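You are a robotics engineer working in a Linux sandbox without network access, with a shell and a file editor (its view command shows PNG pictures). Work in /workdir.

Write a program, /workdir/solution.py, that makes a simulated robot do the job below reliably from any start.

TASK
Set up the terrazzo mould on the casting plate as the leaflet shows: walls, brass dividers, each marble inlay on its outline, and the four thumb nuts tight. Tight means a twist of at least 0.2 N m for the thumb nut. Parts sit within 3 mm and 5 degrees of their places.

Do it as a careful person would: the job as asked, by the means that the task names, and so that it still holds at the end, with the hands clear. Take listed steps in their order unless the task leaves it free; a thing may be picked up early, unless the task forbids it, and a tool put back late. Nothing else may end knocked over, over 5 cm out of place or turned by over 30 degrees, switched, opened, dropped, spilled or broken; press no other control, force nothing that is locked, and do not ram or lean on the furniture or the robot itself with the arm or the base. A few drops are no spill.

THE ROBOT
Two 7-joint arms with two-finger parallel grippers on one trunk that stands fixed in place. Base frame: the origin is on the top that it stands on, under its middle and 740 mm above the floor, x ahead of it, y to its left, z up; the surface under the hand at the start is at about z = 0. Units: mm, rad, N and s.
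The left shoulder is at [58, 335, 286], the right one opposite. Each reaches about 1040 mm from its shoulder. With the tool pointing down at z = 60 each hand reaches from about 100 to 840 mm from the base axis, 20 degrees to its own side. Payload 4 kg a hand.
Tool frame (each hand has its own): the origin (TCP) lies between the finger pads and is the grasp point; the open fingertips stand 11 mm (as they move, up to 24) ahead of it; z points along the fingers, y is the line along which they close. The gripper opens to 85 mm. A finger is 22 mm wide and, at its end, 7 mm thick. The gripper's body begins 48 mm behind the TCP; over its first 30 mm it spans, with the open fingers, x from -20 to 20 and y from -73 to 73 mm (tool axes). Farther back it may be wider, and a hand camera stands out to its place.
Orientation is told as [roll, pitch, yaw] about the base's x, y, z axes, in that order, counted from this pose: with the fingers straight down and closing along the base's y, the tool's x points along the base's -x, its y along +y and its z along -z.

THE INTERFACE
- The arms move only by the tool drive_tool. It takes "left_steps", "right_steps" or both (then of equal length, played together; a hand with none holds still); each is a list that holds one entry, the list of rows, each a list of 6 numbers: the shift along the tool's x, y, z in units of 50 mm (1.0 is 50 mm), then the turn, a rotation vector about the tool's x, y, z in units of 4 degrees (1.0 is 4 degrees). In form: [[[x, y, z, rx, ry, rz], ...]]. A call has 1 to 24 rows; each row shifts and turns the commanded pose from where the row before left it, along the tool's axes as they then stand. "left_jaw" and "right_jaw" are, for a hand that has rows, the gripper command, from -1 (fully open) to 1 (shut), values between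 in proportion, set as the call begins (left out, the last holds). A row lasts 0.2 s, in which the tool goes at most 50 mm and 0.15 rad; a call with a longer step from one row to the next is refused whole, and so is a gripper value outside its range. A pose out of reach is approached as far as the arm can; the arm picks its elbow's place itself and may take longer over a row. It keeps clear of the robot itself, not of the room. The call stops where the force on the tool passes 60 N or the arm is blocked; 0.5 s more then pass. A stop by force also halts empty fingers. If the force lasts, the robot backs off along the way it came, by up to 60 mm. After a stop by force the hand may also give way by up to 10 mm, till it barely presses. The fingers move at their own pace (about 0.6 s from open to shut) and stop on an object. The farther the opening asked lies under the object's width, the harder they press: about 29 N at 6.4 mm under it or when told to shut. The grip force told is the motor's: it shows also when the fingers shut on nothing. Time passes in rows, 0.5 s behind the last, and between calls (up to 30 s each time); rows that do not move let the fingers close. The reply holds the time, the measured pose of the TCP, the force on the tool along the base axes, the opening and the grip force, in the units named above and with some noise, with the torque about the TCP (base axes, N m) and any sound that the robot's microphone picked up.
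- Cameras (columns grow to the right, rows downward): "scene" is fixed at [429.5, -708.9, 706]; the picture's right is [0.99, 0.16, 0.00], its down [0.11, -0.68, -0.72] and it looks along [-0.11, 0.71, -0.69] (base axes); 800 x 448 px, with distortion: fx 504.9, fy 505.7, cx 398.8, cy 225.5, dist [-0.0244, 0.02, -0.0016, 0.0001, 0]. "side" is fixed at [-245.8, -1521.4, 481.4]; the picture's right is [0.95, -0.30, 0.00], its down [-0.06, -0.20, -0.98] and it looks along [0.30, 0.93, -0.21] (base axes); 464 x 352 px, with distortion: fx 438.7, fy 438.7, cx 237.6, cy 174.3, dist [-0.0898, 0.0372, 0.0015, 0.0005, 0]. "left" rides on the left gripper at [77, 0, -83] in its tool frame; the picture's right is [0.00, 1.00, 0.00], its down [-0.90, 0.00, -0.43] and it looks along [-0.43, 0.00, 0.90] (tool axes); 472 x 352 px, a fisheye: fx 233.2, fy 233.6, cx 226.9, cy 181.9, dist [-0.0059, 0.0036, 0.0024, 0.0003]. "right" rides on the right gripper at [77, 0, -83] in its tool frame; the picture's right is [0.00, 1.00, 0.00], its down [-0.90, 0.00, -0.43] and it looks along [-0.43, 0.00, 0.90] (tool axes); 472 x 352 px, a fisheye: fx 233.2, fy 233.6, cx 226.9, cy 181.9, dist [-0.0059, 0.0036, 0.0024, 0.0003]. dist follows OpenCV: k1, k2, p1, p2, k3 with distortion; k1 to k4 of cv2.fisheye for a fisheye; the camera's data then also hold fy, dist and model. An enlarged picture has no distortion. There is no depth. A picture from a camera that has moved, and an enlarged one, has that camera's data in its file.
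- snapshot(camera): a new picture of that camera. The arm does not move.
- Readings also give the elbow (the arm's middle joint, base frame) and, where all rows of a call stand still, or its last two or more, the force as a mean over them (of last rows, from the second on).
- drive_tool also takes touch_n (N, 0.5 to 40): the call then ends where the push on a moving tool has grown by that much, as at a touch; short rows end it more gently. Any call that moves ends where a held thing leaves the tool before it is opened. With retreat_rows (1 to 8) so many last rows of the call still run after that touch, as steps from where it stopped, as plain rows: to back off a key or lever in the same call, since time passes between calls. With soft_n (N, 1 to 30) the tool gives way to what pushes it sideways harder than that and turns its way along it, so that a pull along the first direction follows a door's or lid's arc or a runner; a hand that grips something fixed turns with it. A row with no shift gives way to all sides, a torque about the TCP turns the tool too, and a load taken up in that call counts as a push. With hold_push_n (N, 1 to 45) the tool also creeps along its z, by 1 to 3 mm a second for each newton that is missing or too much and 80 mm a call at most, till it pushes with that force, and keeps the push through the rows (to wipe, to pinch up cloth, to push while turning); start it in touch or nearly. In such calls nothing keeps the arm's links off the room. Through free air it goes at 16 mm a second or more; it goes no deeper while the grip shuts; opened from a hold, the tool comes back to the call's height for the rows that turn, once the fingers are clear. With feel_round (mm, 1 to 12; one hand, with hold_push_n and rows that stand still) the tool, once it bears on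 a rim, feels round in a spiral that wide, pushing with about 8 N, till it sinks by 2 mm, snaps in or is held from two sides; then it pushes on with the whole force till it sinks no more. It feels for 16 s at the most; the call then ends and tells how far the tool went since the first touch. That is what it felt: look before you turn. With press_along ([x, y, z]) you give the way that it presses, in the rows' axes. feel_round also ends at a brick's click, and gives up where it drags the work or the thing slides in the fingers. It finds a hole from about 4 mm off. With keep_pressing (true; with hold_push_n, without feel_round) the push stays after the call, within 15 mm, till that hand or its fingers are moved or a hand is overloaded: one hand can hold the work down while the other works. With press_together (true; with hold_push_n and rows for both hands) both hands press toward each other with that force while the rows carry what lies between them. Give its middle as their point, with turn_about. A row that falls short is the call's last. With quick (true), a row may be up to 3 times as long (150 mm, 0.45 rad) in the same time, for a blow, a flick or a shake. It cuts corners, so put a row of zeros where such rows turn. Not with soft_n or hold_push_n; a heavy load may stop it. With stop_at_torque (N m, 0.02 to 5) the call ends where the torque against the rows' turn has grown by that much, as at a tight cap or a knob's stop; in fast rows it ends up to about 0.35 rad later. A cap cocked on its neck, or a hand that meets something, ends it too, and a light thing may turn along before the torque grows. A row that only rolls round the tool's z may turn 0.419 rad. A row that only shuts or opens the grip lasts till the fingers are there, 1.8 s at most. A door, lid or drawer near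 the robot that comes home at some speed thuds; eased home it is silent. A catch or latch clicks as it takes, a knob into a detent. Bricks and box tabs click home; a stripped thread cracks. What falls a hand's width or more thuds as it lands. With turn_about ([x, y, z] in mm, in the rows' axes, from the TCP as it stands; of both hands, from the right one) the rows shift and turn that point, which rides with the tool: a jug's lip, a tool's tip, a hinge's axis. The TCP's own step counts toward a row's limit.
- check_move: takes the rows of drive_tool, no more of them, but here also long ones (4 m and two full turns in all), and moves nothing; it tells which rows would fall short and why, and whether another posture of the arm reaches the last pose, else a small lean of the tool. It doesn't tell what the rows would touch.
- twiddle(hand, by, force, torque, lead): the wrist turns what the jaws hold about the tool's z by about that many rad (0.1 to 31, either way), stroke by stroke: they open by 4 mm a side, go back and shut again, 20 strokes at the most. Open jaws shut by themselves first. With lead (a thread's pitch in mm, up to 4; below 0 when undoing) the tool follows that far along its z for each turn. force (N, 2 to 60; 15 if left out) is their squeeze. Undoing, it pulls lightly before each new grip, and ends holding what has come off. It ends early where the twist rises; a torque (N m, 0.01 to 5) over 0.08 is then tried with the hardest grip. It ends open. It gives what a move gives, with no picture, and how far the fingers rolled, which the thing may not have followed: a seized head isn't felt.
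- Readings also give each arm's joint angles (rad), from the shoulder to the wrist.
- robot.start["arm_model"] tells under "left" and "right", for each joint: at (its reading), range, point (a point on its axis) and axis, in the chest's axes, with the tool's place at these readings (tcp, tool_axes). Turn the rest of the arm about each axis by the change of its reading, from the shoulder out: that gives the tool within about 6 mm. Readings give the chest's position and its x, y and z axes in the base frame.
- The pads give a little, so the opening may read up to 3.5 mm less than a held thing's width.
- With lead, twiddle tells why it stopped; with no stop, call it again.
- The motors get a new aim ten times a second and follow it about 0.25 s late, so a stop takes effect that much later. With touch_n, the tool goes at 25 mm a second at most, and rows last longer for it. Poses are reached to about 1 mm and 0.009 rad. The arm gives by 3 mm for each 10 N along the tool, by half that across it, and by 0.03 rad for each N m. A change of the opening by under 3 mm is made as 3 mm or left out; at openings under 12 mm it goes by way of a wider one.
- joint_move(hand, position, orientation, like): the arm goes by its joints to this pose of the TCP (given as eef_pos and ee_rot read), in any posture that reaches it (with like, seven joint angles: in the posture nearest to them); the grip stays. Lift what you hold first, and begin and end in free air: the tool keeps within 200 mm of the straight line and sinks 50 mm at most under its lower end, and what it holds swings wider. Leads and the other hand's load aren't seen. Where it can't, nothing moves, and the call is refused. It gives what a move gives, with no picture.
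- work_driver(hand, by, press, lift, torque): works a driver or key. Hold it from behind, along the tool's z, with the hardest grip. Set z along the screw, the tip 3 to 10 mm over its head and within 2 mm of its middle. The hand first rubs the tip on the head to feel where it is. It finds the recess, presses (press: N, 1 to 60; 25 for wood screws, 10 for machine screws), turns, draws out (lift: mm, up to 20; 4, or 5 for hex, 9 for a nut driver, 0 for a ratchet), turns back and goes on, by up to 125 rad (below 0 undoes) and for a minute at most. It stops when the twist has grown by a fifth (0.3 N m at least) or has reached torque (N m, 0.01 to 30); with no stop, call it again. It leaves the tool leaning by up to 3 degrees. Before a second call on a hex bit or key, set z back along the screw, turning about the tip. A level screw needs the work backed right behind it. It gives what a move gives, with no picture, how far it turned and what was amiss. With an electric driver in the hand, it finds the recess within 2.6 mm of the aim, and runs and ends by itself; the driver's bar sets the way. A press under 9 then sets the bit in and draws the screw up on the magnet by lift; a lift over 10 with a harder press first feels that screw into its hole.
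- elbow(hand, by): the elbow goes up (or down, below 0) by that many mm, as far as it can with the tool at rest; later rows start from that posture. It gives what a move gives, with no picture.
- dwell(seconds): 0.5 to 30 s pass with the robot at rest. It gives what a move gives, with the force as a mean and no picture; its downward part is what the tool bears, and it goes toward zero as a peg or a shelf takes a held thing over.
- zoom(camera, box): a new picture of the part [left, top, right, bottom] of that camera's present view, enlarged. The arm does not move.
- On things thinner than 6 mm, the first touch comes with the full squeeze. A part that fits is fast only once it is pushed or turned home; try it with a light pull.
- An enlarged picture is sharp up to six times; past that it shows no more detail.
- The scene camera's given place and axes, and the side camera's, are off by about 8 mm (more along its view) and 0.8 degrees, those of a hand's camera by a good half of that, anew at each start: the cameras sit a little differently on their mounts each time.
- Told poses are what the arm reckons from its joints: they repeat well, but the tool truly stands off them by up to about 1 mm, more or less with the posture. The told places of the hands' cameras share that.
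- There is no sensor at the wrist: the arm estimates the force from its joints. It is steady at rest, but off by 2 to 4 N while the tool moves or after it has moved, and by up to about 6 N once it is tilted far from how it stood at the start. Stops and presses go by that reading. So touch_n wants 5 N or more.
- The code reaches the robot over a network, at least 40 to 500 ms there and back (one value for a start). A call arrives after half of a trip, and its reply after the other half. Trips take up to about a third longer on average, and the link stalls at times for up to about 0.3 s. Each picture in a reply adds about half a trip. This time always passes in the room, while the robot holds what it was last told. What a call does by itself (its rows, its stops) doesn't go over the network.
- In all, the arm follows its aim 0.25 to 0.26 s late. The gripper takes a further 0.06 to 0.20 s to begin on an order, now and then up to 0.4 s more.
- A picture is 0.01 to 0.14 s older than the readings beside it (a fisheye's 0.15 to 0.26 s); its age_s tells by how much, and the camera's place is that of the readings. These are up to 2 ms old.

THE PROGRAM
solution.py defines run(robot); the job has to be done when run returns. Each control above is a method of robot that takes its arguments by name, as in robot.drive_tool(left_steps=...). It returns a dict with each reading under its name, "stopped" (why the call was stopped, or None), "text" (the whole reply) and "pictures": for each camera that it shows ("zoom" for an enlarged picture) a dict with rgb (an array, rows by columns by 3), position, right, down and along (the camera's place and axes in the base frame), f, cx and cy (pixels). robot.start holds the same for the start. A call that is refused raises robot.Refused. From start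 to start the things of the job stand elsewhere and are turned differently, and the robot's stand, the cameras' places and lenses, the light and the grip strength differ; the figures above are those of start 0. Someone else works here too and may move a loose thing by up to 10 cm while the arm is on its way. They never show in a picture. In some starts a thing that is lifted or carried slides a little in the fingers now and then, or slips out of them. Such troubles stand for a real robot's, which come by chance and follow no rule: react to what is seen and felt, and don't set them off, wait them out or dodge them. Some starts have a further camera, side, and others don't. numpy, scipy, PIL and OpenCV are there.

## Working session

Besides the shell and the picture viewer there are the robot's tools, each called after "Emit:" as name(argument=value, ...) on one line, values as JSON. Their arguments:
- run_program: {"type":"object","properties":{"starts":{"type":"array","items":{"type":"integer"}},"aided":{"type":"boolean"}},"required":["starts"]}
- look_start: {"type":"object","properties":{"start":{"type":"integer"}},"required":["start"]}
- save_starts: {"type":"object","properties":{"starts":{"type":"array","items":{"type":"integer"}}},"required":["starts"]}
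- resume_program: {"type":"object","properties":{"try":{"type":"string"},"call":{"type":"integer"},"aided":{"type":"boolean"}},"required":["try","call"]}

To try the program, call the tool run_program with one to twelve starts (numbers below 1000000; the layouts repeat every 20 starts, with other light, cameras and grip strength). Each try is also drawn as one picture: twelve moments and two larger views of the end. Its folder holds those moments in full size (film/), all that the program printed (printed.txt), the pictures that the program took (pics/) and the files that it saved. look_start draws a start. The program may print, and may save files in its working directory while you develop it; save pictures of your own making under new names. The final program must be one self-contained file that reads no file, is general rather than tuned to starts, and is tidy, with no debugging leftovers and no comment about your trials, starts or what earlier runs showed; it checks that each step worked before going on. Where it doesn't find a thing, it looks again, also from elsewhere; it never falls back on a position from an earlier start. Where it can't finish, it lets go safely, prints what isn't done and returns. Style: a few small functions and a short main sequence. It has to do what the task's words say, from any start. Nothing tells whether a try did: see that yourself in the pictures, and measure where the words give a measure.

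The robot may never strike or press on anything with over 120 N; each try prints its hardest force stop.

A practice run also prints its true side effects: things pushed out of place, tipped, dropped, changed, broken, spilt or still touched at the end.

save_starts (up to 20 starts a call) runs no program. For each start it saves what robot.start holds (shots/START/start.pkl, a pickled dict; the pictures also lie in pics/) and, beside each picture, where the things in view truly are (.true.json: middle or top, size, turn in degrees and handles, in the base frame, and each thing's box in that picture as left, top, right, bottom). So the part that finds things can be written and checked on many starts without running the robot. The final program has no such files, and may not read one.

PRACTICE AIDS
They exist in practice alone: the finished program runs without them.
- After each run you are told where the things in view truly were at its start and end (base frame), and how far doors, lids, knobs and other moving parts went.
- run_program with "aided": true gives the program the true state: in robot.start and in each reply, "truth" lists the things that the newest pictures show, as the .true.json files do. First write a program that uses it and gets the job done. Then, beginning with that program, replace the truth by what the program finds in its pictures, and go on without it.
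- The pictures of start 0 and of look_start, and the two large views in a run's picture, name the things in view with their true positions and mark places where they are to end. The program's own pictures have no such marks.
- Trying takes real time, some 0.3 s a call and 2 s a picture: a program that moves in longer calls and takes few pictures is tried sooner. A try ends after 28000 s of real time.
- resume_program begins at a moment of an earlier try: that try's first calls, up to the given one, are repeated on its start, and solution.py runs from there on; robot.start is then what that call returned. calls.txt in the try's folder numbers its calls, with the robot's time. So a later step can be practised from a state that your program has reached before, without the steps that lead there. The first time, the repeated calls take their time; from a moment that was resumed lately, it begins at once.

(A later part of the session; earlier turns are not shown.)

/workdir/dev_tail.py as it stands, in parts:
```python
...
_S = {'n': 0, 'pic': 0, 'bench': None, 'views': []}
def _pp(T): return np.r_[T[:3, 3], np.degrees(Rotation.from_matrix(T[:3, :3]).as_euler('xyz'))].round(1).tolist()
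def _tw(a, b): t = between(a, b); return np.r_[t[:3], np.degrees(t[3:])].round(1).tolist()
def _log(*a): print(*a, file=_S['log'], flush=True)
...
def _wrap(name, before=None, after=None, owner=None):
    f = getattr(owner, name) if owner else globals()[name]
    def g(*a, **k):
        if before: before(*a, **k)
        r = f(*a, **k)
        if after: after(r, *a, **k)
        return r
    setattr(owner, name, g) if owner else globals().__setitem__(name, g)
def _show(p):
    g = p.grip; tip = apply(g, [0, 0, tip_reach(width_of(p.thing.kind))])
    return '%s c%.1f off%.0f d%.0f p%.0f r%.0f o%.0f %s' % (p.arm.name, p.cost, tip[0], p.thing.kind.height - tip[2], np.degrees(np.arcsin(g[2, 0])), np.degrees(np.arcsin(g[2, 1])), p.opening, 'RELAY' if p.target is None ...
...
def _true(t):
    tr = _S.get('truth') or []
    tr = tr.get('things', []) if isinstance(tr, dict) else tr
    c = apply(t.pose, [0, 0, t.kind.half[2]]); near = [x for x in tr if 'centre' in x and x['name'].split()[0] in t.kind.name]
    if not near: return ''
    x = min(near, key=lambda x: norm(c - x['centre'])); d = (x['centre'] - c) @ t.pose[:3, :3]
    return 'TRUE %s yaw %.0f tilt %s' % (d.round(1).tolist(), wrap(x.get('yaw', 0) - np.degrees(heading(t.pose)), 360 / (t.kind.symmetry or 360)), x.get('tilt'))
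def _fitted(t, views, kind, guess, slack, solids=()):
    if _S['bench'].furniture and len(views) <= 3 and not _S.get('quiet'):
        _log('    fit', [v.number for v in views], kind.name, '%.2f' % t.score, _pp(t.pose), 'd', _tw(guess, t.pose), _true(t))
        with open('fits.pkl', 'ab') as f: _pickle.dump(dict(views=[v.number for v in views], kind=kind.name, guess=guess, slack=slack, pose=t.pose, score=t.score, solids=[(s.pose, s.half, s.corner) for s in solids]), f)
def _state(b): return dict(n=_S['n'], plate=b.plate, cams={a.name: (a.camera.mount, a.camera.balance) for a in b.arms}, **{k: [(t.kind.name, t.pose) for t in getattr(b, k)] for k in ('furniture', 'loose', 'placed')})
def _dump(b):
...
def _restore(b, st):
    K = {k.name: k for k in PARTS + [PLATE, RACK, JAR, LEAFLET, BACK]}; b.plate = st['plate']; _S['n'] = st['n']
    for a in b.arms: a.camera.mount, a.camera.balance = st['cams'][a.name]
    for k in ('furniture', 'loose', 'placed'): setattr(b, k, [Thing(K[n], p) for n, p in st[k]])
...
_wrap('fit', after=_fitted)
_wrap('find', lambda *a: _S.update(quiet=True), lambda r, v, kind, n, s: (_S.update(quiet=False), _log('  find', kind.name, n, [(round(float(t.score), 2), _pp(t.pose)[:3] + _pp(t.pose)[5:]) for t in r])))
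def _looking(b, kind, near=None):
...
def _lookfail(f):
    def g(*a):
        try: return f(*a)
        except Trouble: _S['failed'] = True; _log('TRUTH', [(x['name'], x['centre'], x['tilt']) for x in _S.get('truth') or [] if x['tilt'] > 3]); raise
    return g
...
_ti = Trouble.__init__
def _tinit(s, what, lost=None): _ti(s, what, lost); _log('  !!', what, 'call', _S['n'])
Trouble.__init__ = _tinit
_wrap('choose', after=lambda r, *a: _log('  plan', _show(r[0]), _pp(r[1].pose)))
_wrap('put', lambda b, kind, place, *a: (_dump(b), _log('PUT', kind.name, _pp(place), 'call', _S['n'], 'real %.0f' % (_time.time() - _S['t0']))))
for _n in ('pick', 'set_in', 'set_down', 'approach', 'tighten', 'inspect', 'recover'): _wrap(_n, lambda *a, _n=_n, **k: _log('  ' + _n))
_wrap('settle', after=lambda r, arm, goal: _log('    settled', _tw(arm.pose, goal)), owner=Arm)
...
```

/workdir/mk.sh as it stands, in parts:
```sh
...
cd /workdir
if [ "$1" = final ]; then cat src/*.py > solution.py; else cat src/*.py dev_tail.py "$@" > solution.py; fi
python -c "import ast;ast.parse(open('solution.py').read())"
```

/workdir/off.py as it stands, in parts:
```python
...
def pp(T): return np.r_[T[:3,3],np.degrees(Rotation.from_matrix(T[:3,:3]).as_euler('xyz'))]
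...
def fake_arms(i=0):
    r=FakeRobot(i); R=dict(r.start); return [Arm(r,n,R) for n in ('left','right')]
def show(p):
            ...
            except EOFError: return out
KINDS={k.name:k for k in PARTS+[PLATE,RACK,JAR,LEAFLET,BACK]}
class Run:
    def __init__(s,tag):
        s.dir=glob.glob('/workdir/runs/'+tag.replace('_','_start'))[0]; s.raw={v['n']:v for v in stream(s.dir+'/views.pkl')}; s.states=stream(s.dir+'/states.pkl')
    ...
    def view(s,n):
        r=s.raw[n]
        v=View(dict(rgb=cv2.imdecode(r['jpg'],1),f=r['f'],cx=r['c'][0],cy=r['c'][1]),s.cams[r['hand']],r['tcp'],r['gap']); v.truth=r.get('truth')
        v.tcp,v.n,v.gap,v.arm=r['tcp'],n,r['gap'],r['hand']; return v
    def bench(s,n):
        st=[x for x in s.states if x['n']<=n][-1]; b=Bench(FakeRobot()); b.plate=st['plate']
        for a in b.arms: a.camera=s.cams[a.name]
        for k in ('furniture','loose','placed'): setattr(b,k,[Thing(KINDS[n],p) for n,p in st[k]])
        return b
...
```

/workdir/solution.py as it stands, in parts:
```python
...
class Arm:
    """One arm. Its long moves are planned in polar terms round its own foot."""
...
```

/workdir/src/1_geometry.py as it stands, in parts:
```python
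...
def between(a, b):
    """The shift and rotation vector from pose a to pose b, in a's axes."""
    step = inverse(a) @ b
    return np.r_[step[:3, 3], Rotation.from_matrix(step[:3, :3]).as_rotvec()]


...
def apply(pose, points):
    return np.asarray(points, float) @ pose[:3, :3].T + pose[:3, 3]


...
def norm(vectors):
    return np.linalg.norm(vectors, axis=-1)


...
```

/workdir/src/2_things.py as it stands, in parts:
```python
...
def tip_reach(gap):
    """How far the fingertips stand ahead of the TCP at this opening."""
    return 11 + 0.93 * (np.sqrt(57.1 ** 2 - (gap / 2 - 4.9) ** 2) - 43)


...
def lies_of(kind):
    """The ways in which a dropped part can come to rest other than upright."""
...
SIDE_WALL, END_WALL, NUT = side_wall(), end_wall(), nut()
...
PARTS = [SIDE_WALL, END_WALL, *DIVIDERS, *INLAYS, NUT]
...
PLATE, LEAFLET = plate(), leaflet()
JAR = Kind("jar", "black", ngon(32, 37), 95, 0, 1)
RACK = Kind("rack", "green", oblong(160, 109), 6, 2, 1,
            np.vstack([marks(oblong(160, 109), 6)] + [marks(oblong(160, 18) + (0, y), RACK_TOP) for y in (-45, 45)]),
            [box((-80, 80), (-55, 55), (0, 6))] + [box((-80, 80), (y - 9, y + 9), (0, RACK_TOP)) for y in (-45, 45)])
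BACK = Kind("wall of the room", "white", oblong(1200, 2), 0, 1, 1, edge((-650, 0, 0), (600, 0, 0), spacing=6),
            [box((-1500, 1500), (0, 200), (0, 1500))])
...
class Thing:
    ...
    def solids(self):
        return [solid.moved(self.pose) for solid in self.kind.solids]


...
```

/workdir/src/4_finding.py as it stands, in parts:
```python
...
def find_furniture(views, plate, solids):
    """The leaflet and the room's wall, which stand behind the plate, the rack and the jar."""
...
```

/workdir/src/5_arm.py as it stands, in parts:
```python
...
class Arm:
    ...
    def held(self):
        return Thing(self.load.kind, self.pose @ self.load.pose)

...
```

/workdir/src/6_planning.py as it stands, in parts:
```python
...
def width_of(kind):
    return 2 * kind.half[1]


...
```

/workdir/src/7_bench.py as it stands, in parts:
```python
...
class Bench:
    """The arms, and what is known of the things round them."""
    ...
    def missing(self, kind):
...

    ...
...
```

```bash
    waist = apply(kind.rest, np.outer(np.linspace(8 if kind.part is NUT else 1, kind.part.height - 1, 12), [0, 0, 1]))
    for offset, (depth, _), spin, pitch in itertools.product(both_ways((0, 3, 6)), DEPTHS, HALF_TURNS, range(-60, 61, 15)):
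        grip = grip_on(kind, offset, depth, spin, pitch)
        x, _, z = apply(inverse(grip), waist).T
        covered = np.mean((np.abs(x) < 9) & (z < tip_reach(width_of(kind)) - 1.5))
        if covered >= 0.5:
            slant = -apply(grip, [77, 0, -83])[2] / 60
            yield 2 + 4 * (1 - covered) + slant + RELAY * (not rights(kind, grip)), grip


def righted(thing):
    """The fallen thing in the frame that it has once it is righted."""
    kind = thing.kind
    return Thing(kind.righted, thing.pose @ kind.rest @ inverse(kind.righted.rest))


def rights(kind, grip):
    """Whether the hand stays off the bench as it stands the fallen thing up with this grip."""
    tool = inverse(righted(Thing(kind, frame())).pose) @ grip
    return tool[2, 2] < -0.45 and apply(tool, hand_points(width_of(kind)))[:, 2].min() > 2


@functools.cache
def grips_of(kind):
    """The tool's possible poses in the thing's frame, each with its cost, the cheapest first."""
    grips = upright_grips if not kind.righted else waist_grips if kind.small else edge_grips
    return sorted(grips(kind), key=lambda grip: grip[0])


def crowding(room):
    return np.inf if room < 1.0 else 0.7 * max(0, 6 - room)


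def best_target(arm, kind, grip, target, solids):
    """The cost and the best of the alike ways round in which the arm can set the thing at the target."""
    if kind.righted or grip[2, 2] > -0.999:
        return 0, None
    hand, options = apply(grip, hand_points(release_gap(kind))), [(np.inf, None)]
    for pose in (target @ spin for spin in kind.turns):
        strain = max(arm.strain(raised(pose @ grip, height)) for height in (0, 60))
        if strain < np.inf:
            options.append((strain + crowding(clearance(apply(pose, hand), solids)), pose))
    cost, pose = min(options, key=lambda option: option[0])
    return RELAY if pose is None else cost, pose


def approaches(arm, thing, grip, solids):
    """The ways in which the arm can come at the thing with this grip, each with its cost and opening."""
    kind, grasp = thing.kind, thing.pose @ grip
    upright = grasp[2, 2] < -0.999
    for direction in [np.array([0, 0, 1.0])] + ([] if upright else [-grasp[:3, 2]]):
        way = direction * (50 + 0.6 * kind.half[0])
        strain = max(arm.strain(grasp), arm.strain(frame(*way) @ grasp))
        if strain == np.inf or not upright and clearance(apply(frame(*way / 5) @ thing.pose, kind.skin), solids) < 1:
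            continue
        steps = np.outer((0, 0.2, 0.4, 0.7, 1), way)[:, None]
        for spare in (15, 8):
            opening = max(13, width_of(kind) + spare)
            hand = apply(grasp, hand_points(opening))
            if upright or clearance(hand + steps, thing.solids) > 1:
                cost = crowding(clearance(hand, solids))
                if cost < np.inf:
                    yield strain + max(cost, crowding(clearance(hand + steps[1:], solids))) + 0.1 * (15 - spare), opening, way


def plans_for(arms, thing, target, solids, ceiling=np.inf):
    """Plans to take the thing to the target or at least to pick it up, the cheapest first."""
    kind, waiting = thing.kind, []
    for grip_cost, grip in grips_of(kind):
        waiting.sort(key=lambda plan: plan.cost)
        while waiting and waiting[0].cost <= grip_cost + 1:
            yield waiting.pop(0)
        if grip_cost >= ceiling:
            break
        for arm in arms:
            end_cost, end = best_target(arm, kind, grip, target, solids)
            for pose in (thing.pose @ spin for spin in kind.turns):
                trip = min(0.8, norm(between(arm.pose, raised(pose @ grip, 50)) / [400, 400, 400, 3, 3, 3]))
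                waiting += [Plan(grip_cost + end_cost + trip + cost, arm, thing, pose, grip, opening, way, end)
                            for cost, opening, way in approaches(arm, Thing(kind, pose), grip, solids) if cost < np.inf]
    yield from sorted(waiting, key=lambda plan: plan.cost)


def free_spot(arm, target, solids):
    """A place on the bench for the arm's load; if there is one, a place from which it can go on to the target."""
    kind, grip = arm.load.kind, inverse(arm.load.pose)
    spots = [frame(x, y, 0, yaw) for x, y, yaw in grid(np.arange(160, 600, 40), np.arange(-440, 441, 40), np.arange(12) * PI / 6)]
    spots = [spot for spot in spots if max(arm.strain(raised(spot @ grip, height)) for height in (0, 80)) < 1.5]
    spots.sort(key=lambda spot: norm((spot - arm.pose)[:2, 3]) + norm((spot - target)[:2, 3]) + 20 * norm(between(arm.pose, spot @ grip)[3:]))
    hand, others = apply(grip, hand_points(release_gap(kind) + 10)), [solid for solid in solids if solid is not TABLE]

    def leads_on(spot):
        plan = next(plans_for([arm, arm.mate], Thing(kind, spot), target, solids, RELAY), None)
        return plan and (plan.target is not None or kind.righted)

    for room, test in ((35, leads_on), (15, leads_on), (8, np.any)):
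        for spot in spots:
            if clearance(apply(spot, kind.skin), others) > room and clearance(apply(spot, hand), others) > 10 and test(spot):
                return spot
    raise Trouble(f"no room to set down the {kind.name}")


def meetings(giver, load):
    """The two tools' poses for handing the load over, aslant above the bench, the easiest first."""
    taker, held_at, options = giver.mate, inverse(load.pose)[0, 3], []
    for (x, y, yaw, roll), spin in itertools.product(grid((330, 400), (0, 70, -70), np.arange(24) * PI / 12, (-PI / 4, PI / 4)), HALF_TURNS):
        pose = frame(x, y, 190, yaw) @ turn(0, roll)
        give, take = pose @ inverse(load.pose), pose @ grip_on(load.kind, held_at - 65 * np.sign(held_at), 15, spin)
        if give[2, 2] < -0.4:
            apart = giver.side * (take[1, 2] - give[1, 2])
            options.append((giver.strain(give) + taker.strain(take) + taker.strain(take @ frame(z=-70)) - 3 * apart, give, take))
    return [(give, take) for cost, give, take in sorted(options, key=lambda option: option[0]) if cost < np.inf]
E
cat > src/7_bench.py <<'E'


# ---------------------------------------------------------------- keeping track of the bench

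class Bench:
    """The arms, and what is known of the things round them."""

    def __init__(self, robot):
        readings = dict(robot.start)
        self.arms = left, right = [Arm(robot, name, readings) for name in ("left", "right")]
        left.mate, right.mate = right, left
        self.plate = None
        self.furniture, self.loose, self.placed = [], [], []
        self.doubted = []        # things seen from afar that a close look didn't bear out
        self.setbacks = []       # plans that didn't work for the part now in turn

    def solids(self, but=None):
        things = [thing for thing in self.furniture + self.loose + self.placed if thing is not but]
        return [TABLE, *TRUNK, *(arm.column for arm in self.arms), *solids_of(things)]

    def missing(self, kind):
        return kind.count - sum(thing.kind.part is kind for thing in self.loose + self.placed)

    def vacant(self, places):
        return [(kind, place) for kind, place in places
                if not any(thing.kind is kind and norm(between(self.plate @ place, thing.pose)[:3]) < 5 for thing in self.placed)]

    def on_plate(self, thing):
        return clearance(apply(thing.pose, thing.kind.skin) * [1, 1, 0], Thing(PLATE, self.plate).solids) < 0.5

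    def park(self, arm):
        if norm(between(arm.pose, arm.rest)[:3]) > 15:
            arm.travel(arm.rest, self.solids(), lowest=150 if self.furniture else HIGH)

    def visit(self, arm, pose):
        self.park(arm.mate)
        arm.travel(pose, self.solids(), lowest=0 if self.furniture else HIGH)

    def take_stock(self, views, dropped=None):
        """Notes the missing parts that the views show; the dropped kind may lie any way and on top of things."""
        for kind in (kind for kind in PARTS if self.missing(kind) > 0):
            stands = [(kind, 0), (kind, RACK.height)] if kind in DIVIDERS else [(kind, 0)]
            if kind is dropped:
                stands += [(kind, PLATE_TOP), *itertools.product(lies_of(kind), (0, PLATE_TOP if kind.small else RACK_TOP))]
            found = [thing for lie, floor in stands for thing in find(views, lie, floor, self.solids())]
            for thing in found:
                thing.score -= 0.1 * sum(old.kind is thing.kind and norm(between(old.pose, thing.pose)[:3]) < 8 for old in self.doubted)
            for thing in sorted(found, key=lambda thing: -thing.score):
                if thing.score > SURE and self.missing(kind) > 0 and room_round(thing, self.solids()) > -0.5:
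                    self.loose.append(thing)

    def doubt(self, thing):
        self.loose.remove(thing)
        self.doubted.append(thing)

    def review(self, views):
        """Corrects the loose things that these views show, and forgets those that are gone."""
        for thing in list(self.loose):
            solids = self.solids(but=thing)
            if np.any([view.sees(apply(thing.pose, thing.kind.top), solids) for view in views], 0).mean() > 0.55:
                seen = examine(views, thing.kind, thing.pose, [8, 8, 0, 0, 0, 8 / thing.kind.half[0]], solids, 0.65)
                if seen.score < SURE * 0.8:
                    self.doubt(thing)
                else:
                    thing.pose = seen.pose

    def mould(self):
        """The plate with its walls and dividers, as one thing to look for."""
        parts = [Thing(thing.kind, inverse(self.plate) @ thing.pose) for thing in self.placed]
        edges = [moved_edges(part.pose, part.kind.edges) for part in parts if not part.kind.small]
        return Kind("mould", "white", PLATE.outline, 0, 2, 1, np.vstack([PLATE.edges, *edges]), core=solids_of(parts))

    def sight_place(self, views, target, solids):
        """The pose of a place on the plate as these views have it."""
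        seen = fit(views, self.mould(), self.plate, [3, 3, 0, 0, 0, 0.012], solids)
        if seen.score < 0.3:
            raise Trouble("the plate isn't seen")
        return seen.pose @ inverse(self.plate) @ target


def station(arm, x, y, spin):
    return frame(x, arm.side * y, HIGH, arm.side * spin) @ DOWN


def survey(bench, spin):
    views = []
    for arm in bench.arms:
        for x, y in ((380, 480), (340, 240), (400, 0)):
            bench.visit(arm, station(arm, x, y, spin))
            views += arm.wide_views()
    return views


def learn_camera(bench, arm, plate):
    """Calibrates the hand's camera on the plate's outlines; gives the plate's pose."""
    bearing, views = arm.polar(plate @ DOWN)[1], []
    marks = apply(plate, grid([-110, 110], [-50, 50], [0]))
    for spin, height, ahead in ((2.3, 200, -60), (1.5, 120, -20), (0.8, 200, 20), (-0.8, 200, 20), (-1.5, 120, -20), (-2.3, 200, -60)):
        pose = frame(*plate[:2, 3], height, bearing + spin) @ frame(ahead) @ DOWN
        pose = arm.unpolar(np.minimum(arm.polar(pose), [620, *[np.inf] * 5]))
        bench.park(arm.mate)
        arm.travel(pose, bench.solids(), lowest=0 if views else HIGH)
        arm.move(pose)
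        views.append(arm.view_of(marks))
    return calibrate(arm.camera, views, plate)


def look_round(bench):
    """Looks the bench over, learns the cameras on the plate and notes where things stand."""
    views = []
    for spin in (PI / 2, 0.4, -0.8):
        with contextlib.suppress(Trouble):
            views += survey(bench, spin)
            guess = find_plate(views)
            poses = [learn_camera(bench, arm, guess) for arm in bench.arms[::-1]]
            bench.plate = poses[0] @ motion(between(*poses) / 2)
            bench.furniture = [Thing(PLATE, bench.plate)]
            bench.furniture += find_furniture(views, bench.plate, bench.solids())
            return bench.take_stock(views)
    raise Trouble("the casting plate isn't found")


def lookouts(bench, near):
    """Hands and poses to look from: first low over `near`, then ever higher and farther."""
    for height, reach in () if near is None else ((125, 50), (220, 70), (150, -40)):
        stops = [(arm, frame(*near[:2], height, spin) @ frame(-reach - back) @ DOWN, back)
                 for back in (0, 80, 160) for arm in bench.arms for spin in np.arange(12) * PI / 6]
        stops = [(arm, pose, back + norm(between(arm.pose, pose) * [1, 1, 1, 0, 0, 30]) / 3) for arm, pose, back in stops
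                 if arm.strain(pose) < 2 and clearance(apply(pose, hand_points(85)), bench.solids()) > 20]
        yield from (stop[:2] for stop in heapq.nsmallest(1, stops, key=lambda stop: stop[2]))
    for spin, arm, (x, y) in itertools.product((0.3, -1.2, 2.2), bench.arms, ((330, 110), (560, 330), (330, 560), (480, 60))):
        yield arm, station(arm, x, y, spin)


def look_for(bench, kind, near=None):
    """Looks from one place after another till a missing part of the kind is found."""
    wanted = bench.missing(kind)
    for arm, pose in lookouts(bench, near):
        if arm.strain(pose) < np.inf:
            with contextlib.suppress(Trouble):
                bench.visit(arm, pose)
            arm.open_to(85)
            bench.take_stock(arm.wide_views(), kind)
            if bench.missing(kind) < wanted:
                return
    bench.doubted.clear()
    raise Trouble(f"a {kind.name} isn't found")
E
python - <<'E'
def sub(fn,a,b,n=1):
    s=open(fn).read(); assert s.count(a)>=1,(fn,a); open(fn,'w').write(s.replace(a,b,n))
f='/workdir/src/4_finding.py'
sub(f,'''    return frame(*plate.pose[:2, 3], PLATE_TOP, heading(plate.pose)) if plate.score > 0.5 else None
''','''    if plate.score < SURE:
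        raise Trouble("the casting plate isn't seen")
    return frame(*plate.pose[:2, 3], PLATE_TOP, heading(plate.pose))
''')
sub(f,'''        if plate.score > 0.5:
            sightings''','''        if plate.score > SURE and view.sees(spots).any():
            sightings''')
sub(f,'''    if len(sightings) < 4:
        return None
''','''    if len(sightings) < 4:
        raise Trouble("the plate's outlines aren't seen")
''')
t='''class Trouble(Exception):
    """A step didn't go as planned; `lost` is a thing that is no longer where it was."""

    def __init__(self, what, lost=None):
        super().__init__(what)
        self.lost = lost


'''
sub('/workdir/src/5_arm.py',t,'')
sub('/workdir/src/1_geometry.py','# ---------------------------------------------------------------- geometry',t+'# ---------------------------------------------------------------- geometry')
E
cat > src/8_job.py <<'E'


# ---------------------------------------------------------------- taking a part

TOUCH = 7.0                      # N; the least push that the arm tells from its own noise


def surroundings(kind, pose, margin):
    return apply(pose, grid(*np.outer(kind.half + (margin, margin, 0), (-1, 1))) + (0, 0, kind.half[2]))


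def is_there(thing):
    return thing.score > (0.26 if thing.kind.small else 0.35)


def tried_enough(plan, setbacks):
    """Whether this very grasp has failed, or three others with the wrist in the same place."""
    steps = [between(old.grasp @ frame(z=-WRIST), plan.grasp @ frame(z=-WRIST)) for old in setbacks if old.arm is plan.arm]
    return sum(3 if norm(step[3:]) < 0.1 and norm(step[:3]) < 3 else norm(step[:3]) < 30 for step in steps) >= 3


def choose(bench, things, target):
    """The best plan for any of the things that an arm has a clear way to, and that way."""
    plans = [plans_for(bench.arms, thing, target, bench.solids(but=thing)) for thing in things]
    for plan in heapq.merge(*plans, key=lambda plan: plan.cost):
        if not tried_enough(plan, bench.setbacks):
            bench.park(plan.arm.mate)
            route = plan.arm.route(plan.hover, bench.solids())
            if route and plan.arm.reaches(route + [plan.grasp]):
                return plan, route
            bench.setbacks.append(plan)
    bench.setbacks.clear()
    raise Trouble(f"no way to take a {things[0].kind.name}")


@contextlib.contextmanager
def trying(bench, plan):
    """Notes the plan as a setback if it fails while its thing stays put."""
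    try:
        yield
    except Trouble as trouble:
        if not trouble.lost:
            bench.setbacks.append(plan)
        raise


def approach(bench, kind, target):
    """Brings a hand over a loose part of the kind, has a close look at it and gives the plan to take it."""
    if not any(thing.kind.part is kind for thing in bench.loose):
        look_for(bench, kind)
    things = [thing for thing in bench.loose if thing.kind.part is kind]
    things, looked = [thing for thing in things if thing.kind.righted or bench.on_plate(thing)] or things, None
    for _ in range(3):
        plan, route = choose(bench, things, target)
        arm, thing = plan.arm, plan.thing
        if looked is arm and norm(between(arm.pose, plan.hover) / [20, 20, 20, 0.3, 0.3, 0.6]) < 1:
            break
        with trying(bench, plan):
            arm.open_to(max(plan.opening, 50))
            arm.follow(route)
            arm.move(plan.hover)
        bench.review([arm.view_of(surroundings(thing.kind, thing.pose, 22))])
        if thing not in bench.loose:
            raise Trouble(f"the {kind.name} isn't where it was", thing)
        things, looked = [thing], arm
    return plan


def last_look(bench, plan, slack):
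    """Corrects the plan by what the hand sees from close by."""
    kind = plan.thing.kind
    seen = fit([plan.arm.view_of(surroundings(kind, plan.pose, 8))], kind.gripped, plan.pose, slack, bench.solids(but=plan.thing))
    if not is_there(seen):
        bench.doubt(plan.thing)
        raise Trouble(f"the {kind.name} isn't where it was", plan.thing)
    plan.pose = plan.thing.pose = seen.pose


def reach_for(plan):
    """Lowers the open fingers round the thing; round a thin one, till they touch what it lies on."""
    arm, kind = plan.arm, plan.thing.kind
    arm.line(plan.grasp, step=3, touch_n=1.6 * TOUCH)
    if norm(between(arm.pose, plan.grasp)[:3]) > 3:
        raise Trouble(f"the fingers don't get round the {kind.name}")
    if kind.height < 6:
        arm.line(raised(plan.grasp, -5), step=0.5, touch_n=0.75 * TOUCH)
    else:
        arm.settle(plan.grasp)


def close_on(bench, plan):
    arm, kind = plan.arm, plan.thing.kind
    arm.open_to(0)
    try:
        if not max(1, width_of(kind) - 5) < arm.gap < width_of(kind) + 2:
            raise Trouble(f"the fingers missed the {kind.name}")
        centred = arm.pose @ inverse(plan.grip)
        plan.pose = centred @ motion(between(centred, plan.pose) * [1, 0, 1, 0, 1, 0])
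        last_look(bench, plan, [1.5, 1.5, 0, 0, 0, 0.015])
    except Trouble:
        arm.open_to(plan.opening)
        raise
    bench.loose.remove(plan.thing)
    arm.load = Thing(kind, inverse(arm.pose) @ plan.pose)


def pick(bench, plan):
    arm, kind = plan.arm, plan.thing.kind
    tips = apply(plan.grip, [0, 0, tip_reach(plan.opening)])[2]
    back = frame(*plan.way * (38 - tips) / plan.way[2])
    with trying(bench, plan):
        arm.open_to(plan.opening)
        arm.move(back @ plan.grasp)
        last_look(bench, plan, [2.5, 2.5, 0, 0, 0, 0.01 + 0.7 / kind.half[0]])
        arm.settle(back @ plan.grasp)
        reach_for(plan)
        close_on(bench, plan)
        arm.move(back @ arm.pose, step=8)


# ---------------------------------------------------------------- setting a part down

def let_go(arm, gap):
    arm.load = None
    arm.open_to(max(gap, arm.gap))
    start = arm.pose
    arm.drive([raised(start, height) for height in (3, 6, 10, 15, 20, 30, 45, 55, 55)])


def hand_over(bench, giver):
    """Passes a long part that lay flat to the other hand, which takes it by its faces."""
    taker, load = giver.mate, righted(giver.load)
    options = [(giver.route(give, bench.solids(), 150), take) for give, take in meetings(giver, load)[:6]]
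    route, take = next((option for option in options if option[0] and giver.reaches(option[0])), (None, None))
    giver.follow(route)
    giver.settle(route[-1])
    taker.open_to(width_of(load.kind) + 24)
    taker.travel(take @ frame(z=-70), bench.solids(), 150)
    giver.open_to(0)
    taker.move(take, step=8)
    taker.settle(take)
    taker.open_to(0)
    taker.load, giver.load = Thing(load.kind, inverse(taker.pose) @ giver.pose @ load.pose), None
    giver.open_to(giver.gap + 20)
    giver.move(giver.pose @ frame(z=-70), step=15)
    bench.park(giver)


def stand_up(bench, arm):
    """Readies a fallen load to be set down upright, if its grip allows; gives the arm that then holds it."""
    kind = arm.load.kind
    if kind.righted and not kind.small:
        hand_over(bench, arm)
        return arm.mate
    if kind.righted and rights(kind, inverse(arm.load.pose) @ frame(z=-0.8)):
        arm.load = righted(arm.load)
    return arm


def set_down(bench, arm, target):
    """Stands the load on a free spot, from which it can be taken to the target."""
    kind, spot = arm.load.kind, free_spot(arm, target, bench.solids())
    end = arm.holding(spot)
    arm.travel(raised(end, 40), bench.solids())
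    arm.move(raised(end, 20))
    arm.line(raised(end, -8), step=2, touch_n=TOUCH)
    bench.loose.append(Thing(kind, spot))
    let_go(arm, release_gap(kind) + 10)


# ---------------------------------------------------------------- setting a part in the mould

def held_as_seen(arm, views, solids):
    """The load as the views have it. It may have slid down or swung between the pads."""
    kind, pose = arm.load.kind, arm.held.pose
    pivot = frame(*(inverse(arm.load.pose) @ frame(z=tip_reach(arm.gap) - 6))[:3, 3] * [1, 0, 1])
    model, best = kind.gripped.moved(inverse(pivot)), None
    for margin, rises, slack in ((0, [0], [0.05, 1, 0, 0, 0, 0.012]), (0.1, [0, -5, -10, 5], [0.05, 1, 3, 0, 0.13, 0.012]),
                                 (0.2, [0, -5], [3, 1.5, 3, 0, 0.13, 0.015])):
        seen = max((fit(views, model, raised(pose @ pivot, rise), slack, solids) for rise in rises), key=lambda thing: thing.score)
        if best is None or seen.score > best.score + margin:
            best = Thing(kind, seen.pose @ inverse(pivot), seen.score)
    return best


def sight(bench, arm, target):
    """Notes how the load lies in the hand; gives the pose of its target as the same picture has it."""
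    kind = arm.load.kind
    views = [arm.view_of(np.vstack([apply(arm.held.pose, kind.top * [1.25, 1, 1]), apply(target, grid([-45, 45], [-45, 45], [0]))]))]
    thing = held_as_seen(arm, views, bench.solids())
    if not is_there(thing):
        raise Trouble(f"the {kind.name} isn't seen in the hand")
    arm.load.pose = inverse(arm.pose) @ thing.pose
    return bench.sight_place(views, target, thing.solids)


def entry_height(kind):
    """How far over its place a thing first meets the mould."""
    return {SIDE_WALL: STUD, NUT: STUD - SIDE_WALL.height}.get(kind, SIDE_WALL.height)


def height_over(arm, target):
    """How far the higher end of the load is over its place."""
    return apply(inverse(target) @ arm.held.pose, np.outer((-1, 1), [arm.load.kind.half[0], 0, 0]))[:, 2].max()


def set_in(bench, arm, target):
    """Aims the load by sight and lowers it till it rests in its place, or a nut on its thread."""
    kind, entry = arm.load.kind, entry_height(arm.load.kind)
    arm.travel(arm.holding(raised(target, entry + 21)), bench.solids())
    for nudge in ((0, 0), (0, 0), (1.2, 0), (-1.2, 0), (0, 1), (0, -1)):
        arm.move(arm.holding(raised(target, entry + 21)), step=10)
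        seen = sight(bench, arm, target)
        arm.move(arm.holding(raised(seen, entry + 4)))
        seen = sight(bench, arm, target) @ frame(*nudge)
        arm.settle(arm.holding(raised(seen, entry + 4)))
        blocked = arm.line(arm.holding(raised(seen, entry - 9)), step=1.5, touch_n=TOUCH)
        if not blocked and kind is not NUT:
            arm.settle(arm.holding(raised(seen, entry - 9)))
            arm.line(arm.holding(raised(seen, -5)), step=2, touch_n=TOUCH)
        sight(bench, arm, target)
        if height_over(arm, seen) < (entry - 3 if kind is NUT else 2):
            return
        arm.move(raised(arm.pose, entry + 8 - height_over(arm, seen)), step=4)
    raise Trouble(f"the {kind.name} doesn't go in")


def tighten(arm):
    """Runs the nut down its stud till it takes twice the twist that counts as tight."""
    nut, arm.load = arm.held, None
    for _ in range(6):
        stopped = arm.call("twiddle", hand=arm.name, by=31, force=15, torque=0.4, lead=1.25)["stopped"]
        if "torque" in (stopped or ""):
            return
    raise Trouble("the thumb nut doesn't get tight", nut)


def inspect(bench, arm, kind, target, tolerance):
    """Enters the part as placed if it is seen in its place, else as loose."""
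    views = [arm.view_of(surroundings(kind, target, 35))]
    place = bench.sight_place(views, target, Thing(kind, target).solids)
    seen = fit(views, kind.gripped, place, [5, 5, 0, 0, 0, 0.01 + 2 / kind.half[0]], bench.solids())
    if seen.score < 0.35:
        raise Trouble(f"the {kind.name} isn't seen in its place", Thing(kind, target))
    error = between(place, seen.pose)
    if norm(error[:2]) > tolerance or abs(error[5]) > np.radians(1.7 * tolerance):
        bench.loose.append(Thing(kind, target @ motion(error)))
        raise Trouble(f"the {kind.name} is off its place")
    bench.placed.append(Thing(kind, target))


# ---------------------------------------------------------------- the job

def free_hands(bench, target):
    """Raises the hands off the bench and sets down what they hold."""
    for arm in bench.arms:
        if arm.pose[2, 3] < 110:
            arm.line(raised(arm.pose, 115 - arm.pose[2, 3]), step=6)
        if arm.load:
            bench.park(arm.mate)
            set_down(bench, arm, target)


def bring(bench, kind, target):
    """Takes a part of the kind to the target, or to a spot from which that is easier."""
    plan = approach(bench, kind, target)
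    pick(bench, plan)
    if plan.target is None:
        return set_down(bench, stand_up(bench, plan.arm), target)
    with trying(bench, plan):
        set_in(bench, plan.arm, plan.target)
    if kind is NUT:
        tighten(plan.arm)
    let_go(plan.arm, release_gap(kind))
    inspect(bench, plan.arm, kind, plan.target, 2.0 if kind in INLAYS else 2.8)


def put(bench, kind, place):
    """Fills the place, and deals with whatever goes wrong on the way."""
    target, trouble, bench.setbacks = bench.plate @ place, None, []
    for _ in range(16):
        try:
            if trouble:
                free_hands(bench, target)
                if trouble.lost:
                    look_for(bench, kind, trouble.lost.pose[:3, 3])
            trouble = None
            bring(bench, kind, target)
            if not bench.vacant([(kind, place)]):
                return
        except Trouble as caught:
            trouble = caught
    raise trouble or Trouble(f"the {kind.name} can't be brought to its place")


def check_inlays(bench):
    """Looks down on the mould and strikes off the inlays that have left their outlines."""
    stops = [(arm, bench.plate @ frame(0, 0, 115, side * PI / 2) @ frame(-65) @ DOWN) for arm in bench.arms for side in (1, -1)]
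    arm, pose = min(stops, key=lambda stop: stop[0].strain(stop[1]) + norm(between(stop[0].pose, stop[1])[:3]) / 500)
    with contextlib.suppress(Trouble):
        bench.visit(arm, pose)
        arm.open_to(85)
        for thing in [thing for thing in bench.placed if thing.kind in INLAYS]:
            bench.placed.remove(thing)
            with contextlib.suppress(Trouble):
                inspect(bench, arm, thing.kind, thing.pose, 2.5)


def build(bench, places):
    """Fills the places in their order; once there are inlays, it checks that these have stayed."""
    for _ in range(4):
        for kind, place in bench.vacant(places):
            put(bench, kind, place)
        if any(kind in INLAYS for kind, _ in places):
            check_inlays(bench)
        if not bench.vacant(places):
            return
    raise Trouble("the inlays don't stay on their outlines")


def withdraw(bench):
    with contextlib.suppress(Trouble):
        free_hands(bench, bench.plate)
    for arm in bench.arms:
        with contextlib.suppress(Trouble):
            bench.park(arm)


def run(robot):
    bench, places = Bench(robot), []
    try:
        look_round(bench)
        for step in STEPS:
            places += step
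            build(bench, places)
    except Trouble as trouble:
        left = [kind.name for kind, _ in bench.vacant(sum(STEPS, []))]
        print(f"Not done, as {trouble}. Still to be set: {', '.join(left)}.")
    withdraw(bench)
E
python - <<'E'
exec(open('/workdir/off.py').read())
for k in PARTS:
    for l in lies_of(k):
        g=grips_of(l); print(k.name,l.half*2,len(l.edges),len(g),[(round(c,1),round(np.degrees(np.arcsin(p[2,0])))) for c,p in g[:6]], sum(c<RELAY for c,p in g))
E
```

```text
side wall [306.  28.  24.] 705 40 [(2.0, 0), (2.0, 0), (2.0, 0), (2.0, 0), (3.0, 0), (3.0, 0)] 40
side wall [306.  28.  24.] 705 40 [(2.0, 0), (2.0, 0), (2.0, 0), (2.0, 0), (3.0, 0), (3.0, 0)] 40
end wall [122.6  27.5   9.6] 250 40 [(2.0, 0), (2.0, 0), (2.0, 0), (2.0, 0), (3.0, 0), (3.0, 0)] 40
end wall [122.6  27.5   9.6] 250 40 [(2.0, 0), (2.0, 0), (2.0, 0), (2.0, 0), (3.0, 0), (3.0, 0)] 40
long divider [238.   24.    3.2] 468 40 [(2.0, 0), (2.0, 0), (2.0, 0), (2.0, 0), (3.0, 0), (3.0, 0)] 40
short divider [123.   24.    3.2] 250 40 [(2.0, 0), (2.0, 0), (2.0, 0), (2.0, 0), (3.0, 0), (3.0, 0)] 40
black hexagon inlay [23.3   29.769 25.781] 150 88 [(np.float64(1.4), 45), (np.float64(1.5), 60), (np.float64(1.7), 45), (np.float64(2.3), -30), (np.float64(2.6), -30), (np.float64(3.2), -45)] 8
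blue round inlay [23.3   25.745 25.745] 288 88 [(np.float64(1.3), 45), (np.float64(1.5), 60), (np.float64(1.7), 45), (np.float64(2.3), -30), (np.float64(2.6), -30), (np.float64(3.2), -45)] 8
green round inlay [23.3   25.745 25.745] 288 88 [(np.float64(1.3), 45), (np.float64(1.5), 60), (np.float64(1.7), 45), (np.float64(2.3), -30), (np.float64(2.6), -30), (np.float64(3.2), -45)] 8
thumb nut [18.1 27.5 27.5] 336 92 [(np.float64(0.1), 60), (np.float64(1.0), 45), (np.float64(1.1), 60), (np.float64(1.1), 60), (np.float64(1.6), -30), (np.float64(2.4), -60)] 27
thumb nut [27.702 27.5   28.421] 336 100 [(np.float64(-0.4), 45), (np.float64(-0.2), 60), (np.float64(0.0), 60), (np.float64(0.1), 60), (np.float64(0.3), 30), (np.float64(0.3), 45)] 54
thumb nut [28.  28.  18.1] 336 122 [(np.float64(-0.0), 60), (np.float64(0.1), 45), (np.float64(1.1), 45), (np.float64(1.2), 60), (np.float64(1.3), 60), (np.float64(1.7), 45)] 29
```

```bash
cd /workdir && python - <<'E'
def sub(fn,a,b,n=1):
    s=open(fn).read(); assert s.count(a)>=1,(fn,a); open(fn,'w').write(s.replace(a,b,n))
f='dev_tail.py'
sub(f,"tip = apply(g, [0, 0, tip_reach(width_of(p.thing.kind))])","tip = apply(g, [0, 0, tip_reach(width_of(p.thing.kind))])")
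sub(f,"_log('    fit', [v.number for v in views], kind.name,","_log('    fit', [v.number for v in views], _name(kind),")
sub(f,"dict(views=[v.number for v in views], kind=kind.name,","dict(views=[v.number for v in views], kind=_name(kind), edges=kind.edges.astype('f2') if _S.get('held') else None,")
sub(f,"def _fitted(","""def _name(k): return k.name + ('/%d' % [norm((l.rest - k.rest).ravel()) < 1e-6 for l in lies_of(k.part)].index(True) if k.righted else '')
_K = {_name(k): k for k in PARTS + [PLATE, RACK, JAR, LEAFLET, BACK] + [l for p in PARTS for l in lies_of(p)]}
def _fitted(""")
sub(f,"[(t.kind.name, t.pose) for t in getattr(b, k)]","[(_name(t.kind), t.pose) for t in getattr(b, k)]")
sub(f,"K = {k.name: k for k in PARTS + [PLATE, RACK, JAR, LEAFLET, BACK]}; b.plate","K = _K; b.plate")
s=open(f).read()
i=s.index("_wrap('find', "); j=s.index('\n',i)
s=s[:i]+'''def _stock0(b, views, *a): _S.update(quiet=True, before=list(b.loose))
def _stock1(r, b, views, *a): _S.update(quiet=False); _log('  found', [v.number for v in views], [(_name(t.kind), round(float(t.score), 2), _pp(t.pose)[:3] + _pp(t.pose)[5:], _true(t)) for t in b.loose if t not in _S['before']])
_wrap('take_stock', _stock0, _stock1, owner=Bench)
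_wrap('find_furniture', lambda *a: _S.update(quiet=True), lambda r, *a: (_S.update(quiet=False), _log('  furniture', [(t.kind.name, round(float(t.score), 2), _pp(t.pose)[:2]) for t in r])))
def _held1(t, arm, views, solids):
    _S.update(quiet=False); _log('    held', views[0].number, t.kind.name, '%.2f' % t.score, _pp(t.pose), 'd', _tw(arm.held.pose, t.pose), _true(t))
    with open('fits.pkl', 'ab') as f: _pickle.dump(dict(views=[views[0].number], kind=t.kind.name, guess=arm.held.pose, slack=[0.05, 1, 1], pose=t.pose, score=t.score, solids=[(s.pose, s.half, s.corner) for s in solids]), f)
_wrap('held_as_seen', lambda *a: _S.update(quiet=True), _held1)'''+s[j:]
s=s.replace(" edges=kind.edges.astype('f2') if _S.get('held') else None,","")
s=s.replace("_log('  plan', _show(r[0]), _pp(r[1].pose))","_log('  plan', _name(r[0].thing.kind), _show(r[0]), _pp(r[0].pose))")
s=s.replace("'inspect', 'recover')","'inspect', 'free_hands', 'hand_over', 'check_inlays', 'withdraw')")
s=s.replace("_log('  !!', what, 'call', _S['n'])","_log('  !!', what[:150], 'call', _S['n'])")
s=s.replace("'PUT', kind.name, _pp(place)","'PUT', kind.name, _pp(place)[:2]")
s=s.replace("_log('TRUTH', [(x['name'], x['centre'], x['tilt']) for x in _S.get('truth') or [] if x['tilt'] > 3]); raise","raise")
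open(f,'w').write(s)
f='off.py'
sub(f,"KINDS={k.name:k for k in PARTS+[PLATE,RACK,JAR,LEAFLET,BACK]}","KINDS={k.name:k for k in PARTS+[PLATE,RACK,JAR,LEAFLET,BACK]}\nKINDS.update({'%s/%d'%(p.name,i):l for p in PARTS for i,l in enumerate(lies_of(p))})\nNAME={v:k for k,v in KINDS.items()}")
sub(f,"return [Arm(r,n,R) for n in ('left','right')]","return Bench(r).arms")
E
cat > t35.py <<'E'
# surveys with the new take_stock
from off import *
for tag in sys.argv[1:]:
    r=Run(tag); st=r.states[0]; b=r.bench(st['n']); old=b.loose; b.loose=[]; oldf=b.furniture; b.furniture=b.furniture[:1]
    views=[r.view(n) for n in sorted(r.raw)[:12]]; t=time.time()
    b.furniture+=find_furniture(views,b.plate,b.solids()); b.take_stock(views)
    new=[t for t in b.loose if not any(o.kind is t.kind and norm(between(o.pose,t.pose)[:3])<5 for o in old)]
    print(tag,[(t.kind.name[:4],round(float(t.score),2)) for t in b.furniture[1:]],'missing',[k.name for k in PARTS if b.missing(k)],'old',len(old),'new',[(t.kind.name,pp(t.pose)[:2].round()) for t in new],'endwall',[round(float(t.score),2) for t in b.loose if t.kind is END_WALL],'min %.2f'%min(t.score for t in b.loose),'%.0fs'%(time.time()-t),flush=True)
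E
(python t35.py 013_10 013_11 013_12 013_13 013_14 013_15 > v/o1.txt 2>&1 & python t35.py 013_16 013_17 013_18 013_19 013_2 013_7 > v/o2.txt 2>&1; wait); cat v/o1.txt v/o2.txt
```

```text
013_10 [('leaf', 0.74), ('wall', 0.84), ('rack', 0.58), ('jar', 0.48)] missing ['end wall'] old 19 new [] endwall [0.7] min 0.68 42s
013_11 [('leaf', 0.65), ('wall', 0.86), ('rack', 0.58), ('jar', 0.5)] missing [] old 20 new [] endwall [0.87, 0.55] min 0.50 46s
013_12 [('leaf', 0.87), ('wall', 0.82), ('rack', 0.59), ('jar', 0.44)] missing [] old 20 new [] endwall [0.83, 0.78] min 0.69 45s
013_13 [('leaf', 0.8), ('wall', 0.86), ('rack', 0.58), ('jar', 0.47)] missing [] old 20 new [] endwall [0.87, 0.68] min 0.68 46s
013_14 [('leaf', 0.62), ('wall', 0.66), ('rack', 0.52), ('jar', 0.48)] missing ['end wall'] old 19 new [] endwall [0.87] min 0.64 44s
013_15 [('leaf', 0.85), ('wall', 0.93), ('rack', 0.51), ('jar', 0.48)] missing ['thumb nut'] old 19 new [] endwall [0.82, 0.81] min 0.75 43s
013_16 [('leaf', 0.72), ('wall', 0.84), ('rack', 0.47), ('jar', 0.42)] missing [] old 20 new [] endwall [0.89, 0.74] min 0.54 42s
013_17 [('leaf', 0.81), ('wall', 0.86), ('rack', 0.62), ('jar', 0.44)] missing [] old 20 new [] endwall [0.92, 0.52] min 0.52 44s
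013_18 [('leaf', 0.76), ('wall', 0.65), ('rack', 0.62), ('jar', 0.47)] missing [] old 20 new [] endwall [0.81, 0.53] min 0.53 45s
013_19 [('leaf', 0.78), ('wall', 0.9), ('rack', 0.59), ('jar', 0.46)] missing [] old 20 new [] endwall [0.9, 0.84] min 0.74 47s
013_2 [('leaf', 0.85), ('wall', 0.84), ('rack', 0.54), ('jar', 0.49)] missing [] old 20 new [] endwall [0.87, 0.86] min 0.76 45s
013_7 [('leaf', 0.85), ('wall', 0.77), ('rack', 0.55), ('jar', 0.53)] missing [] old 20 new [] endwall [0.87, 0.81] min 0.62 43s
```

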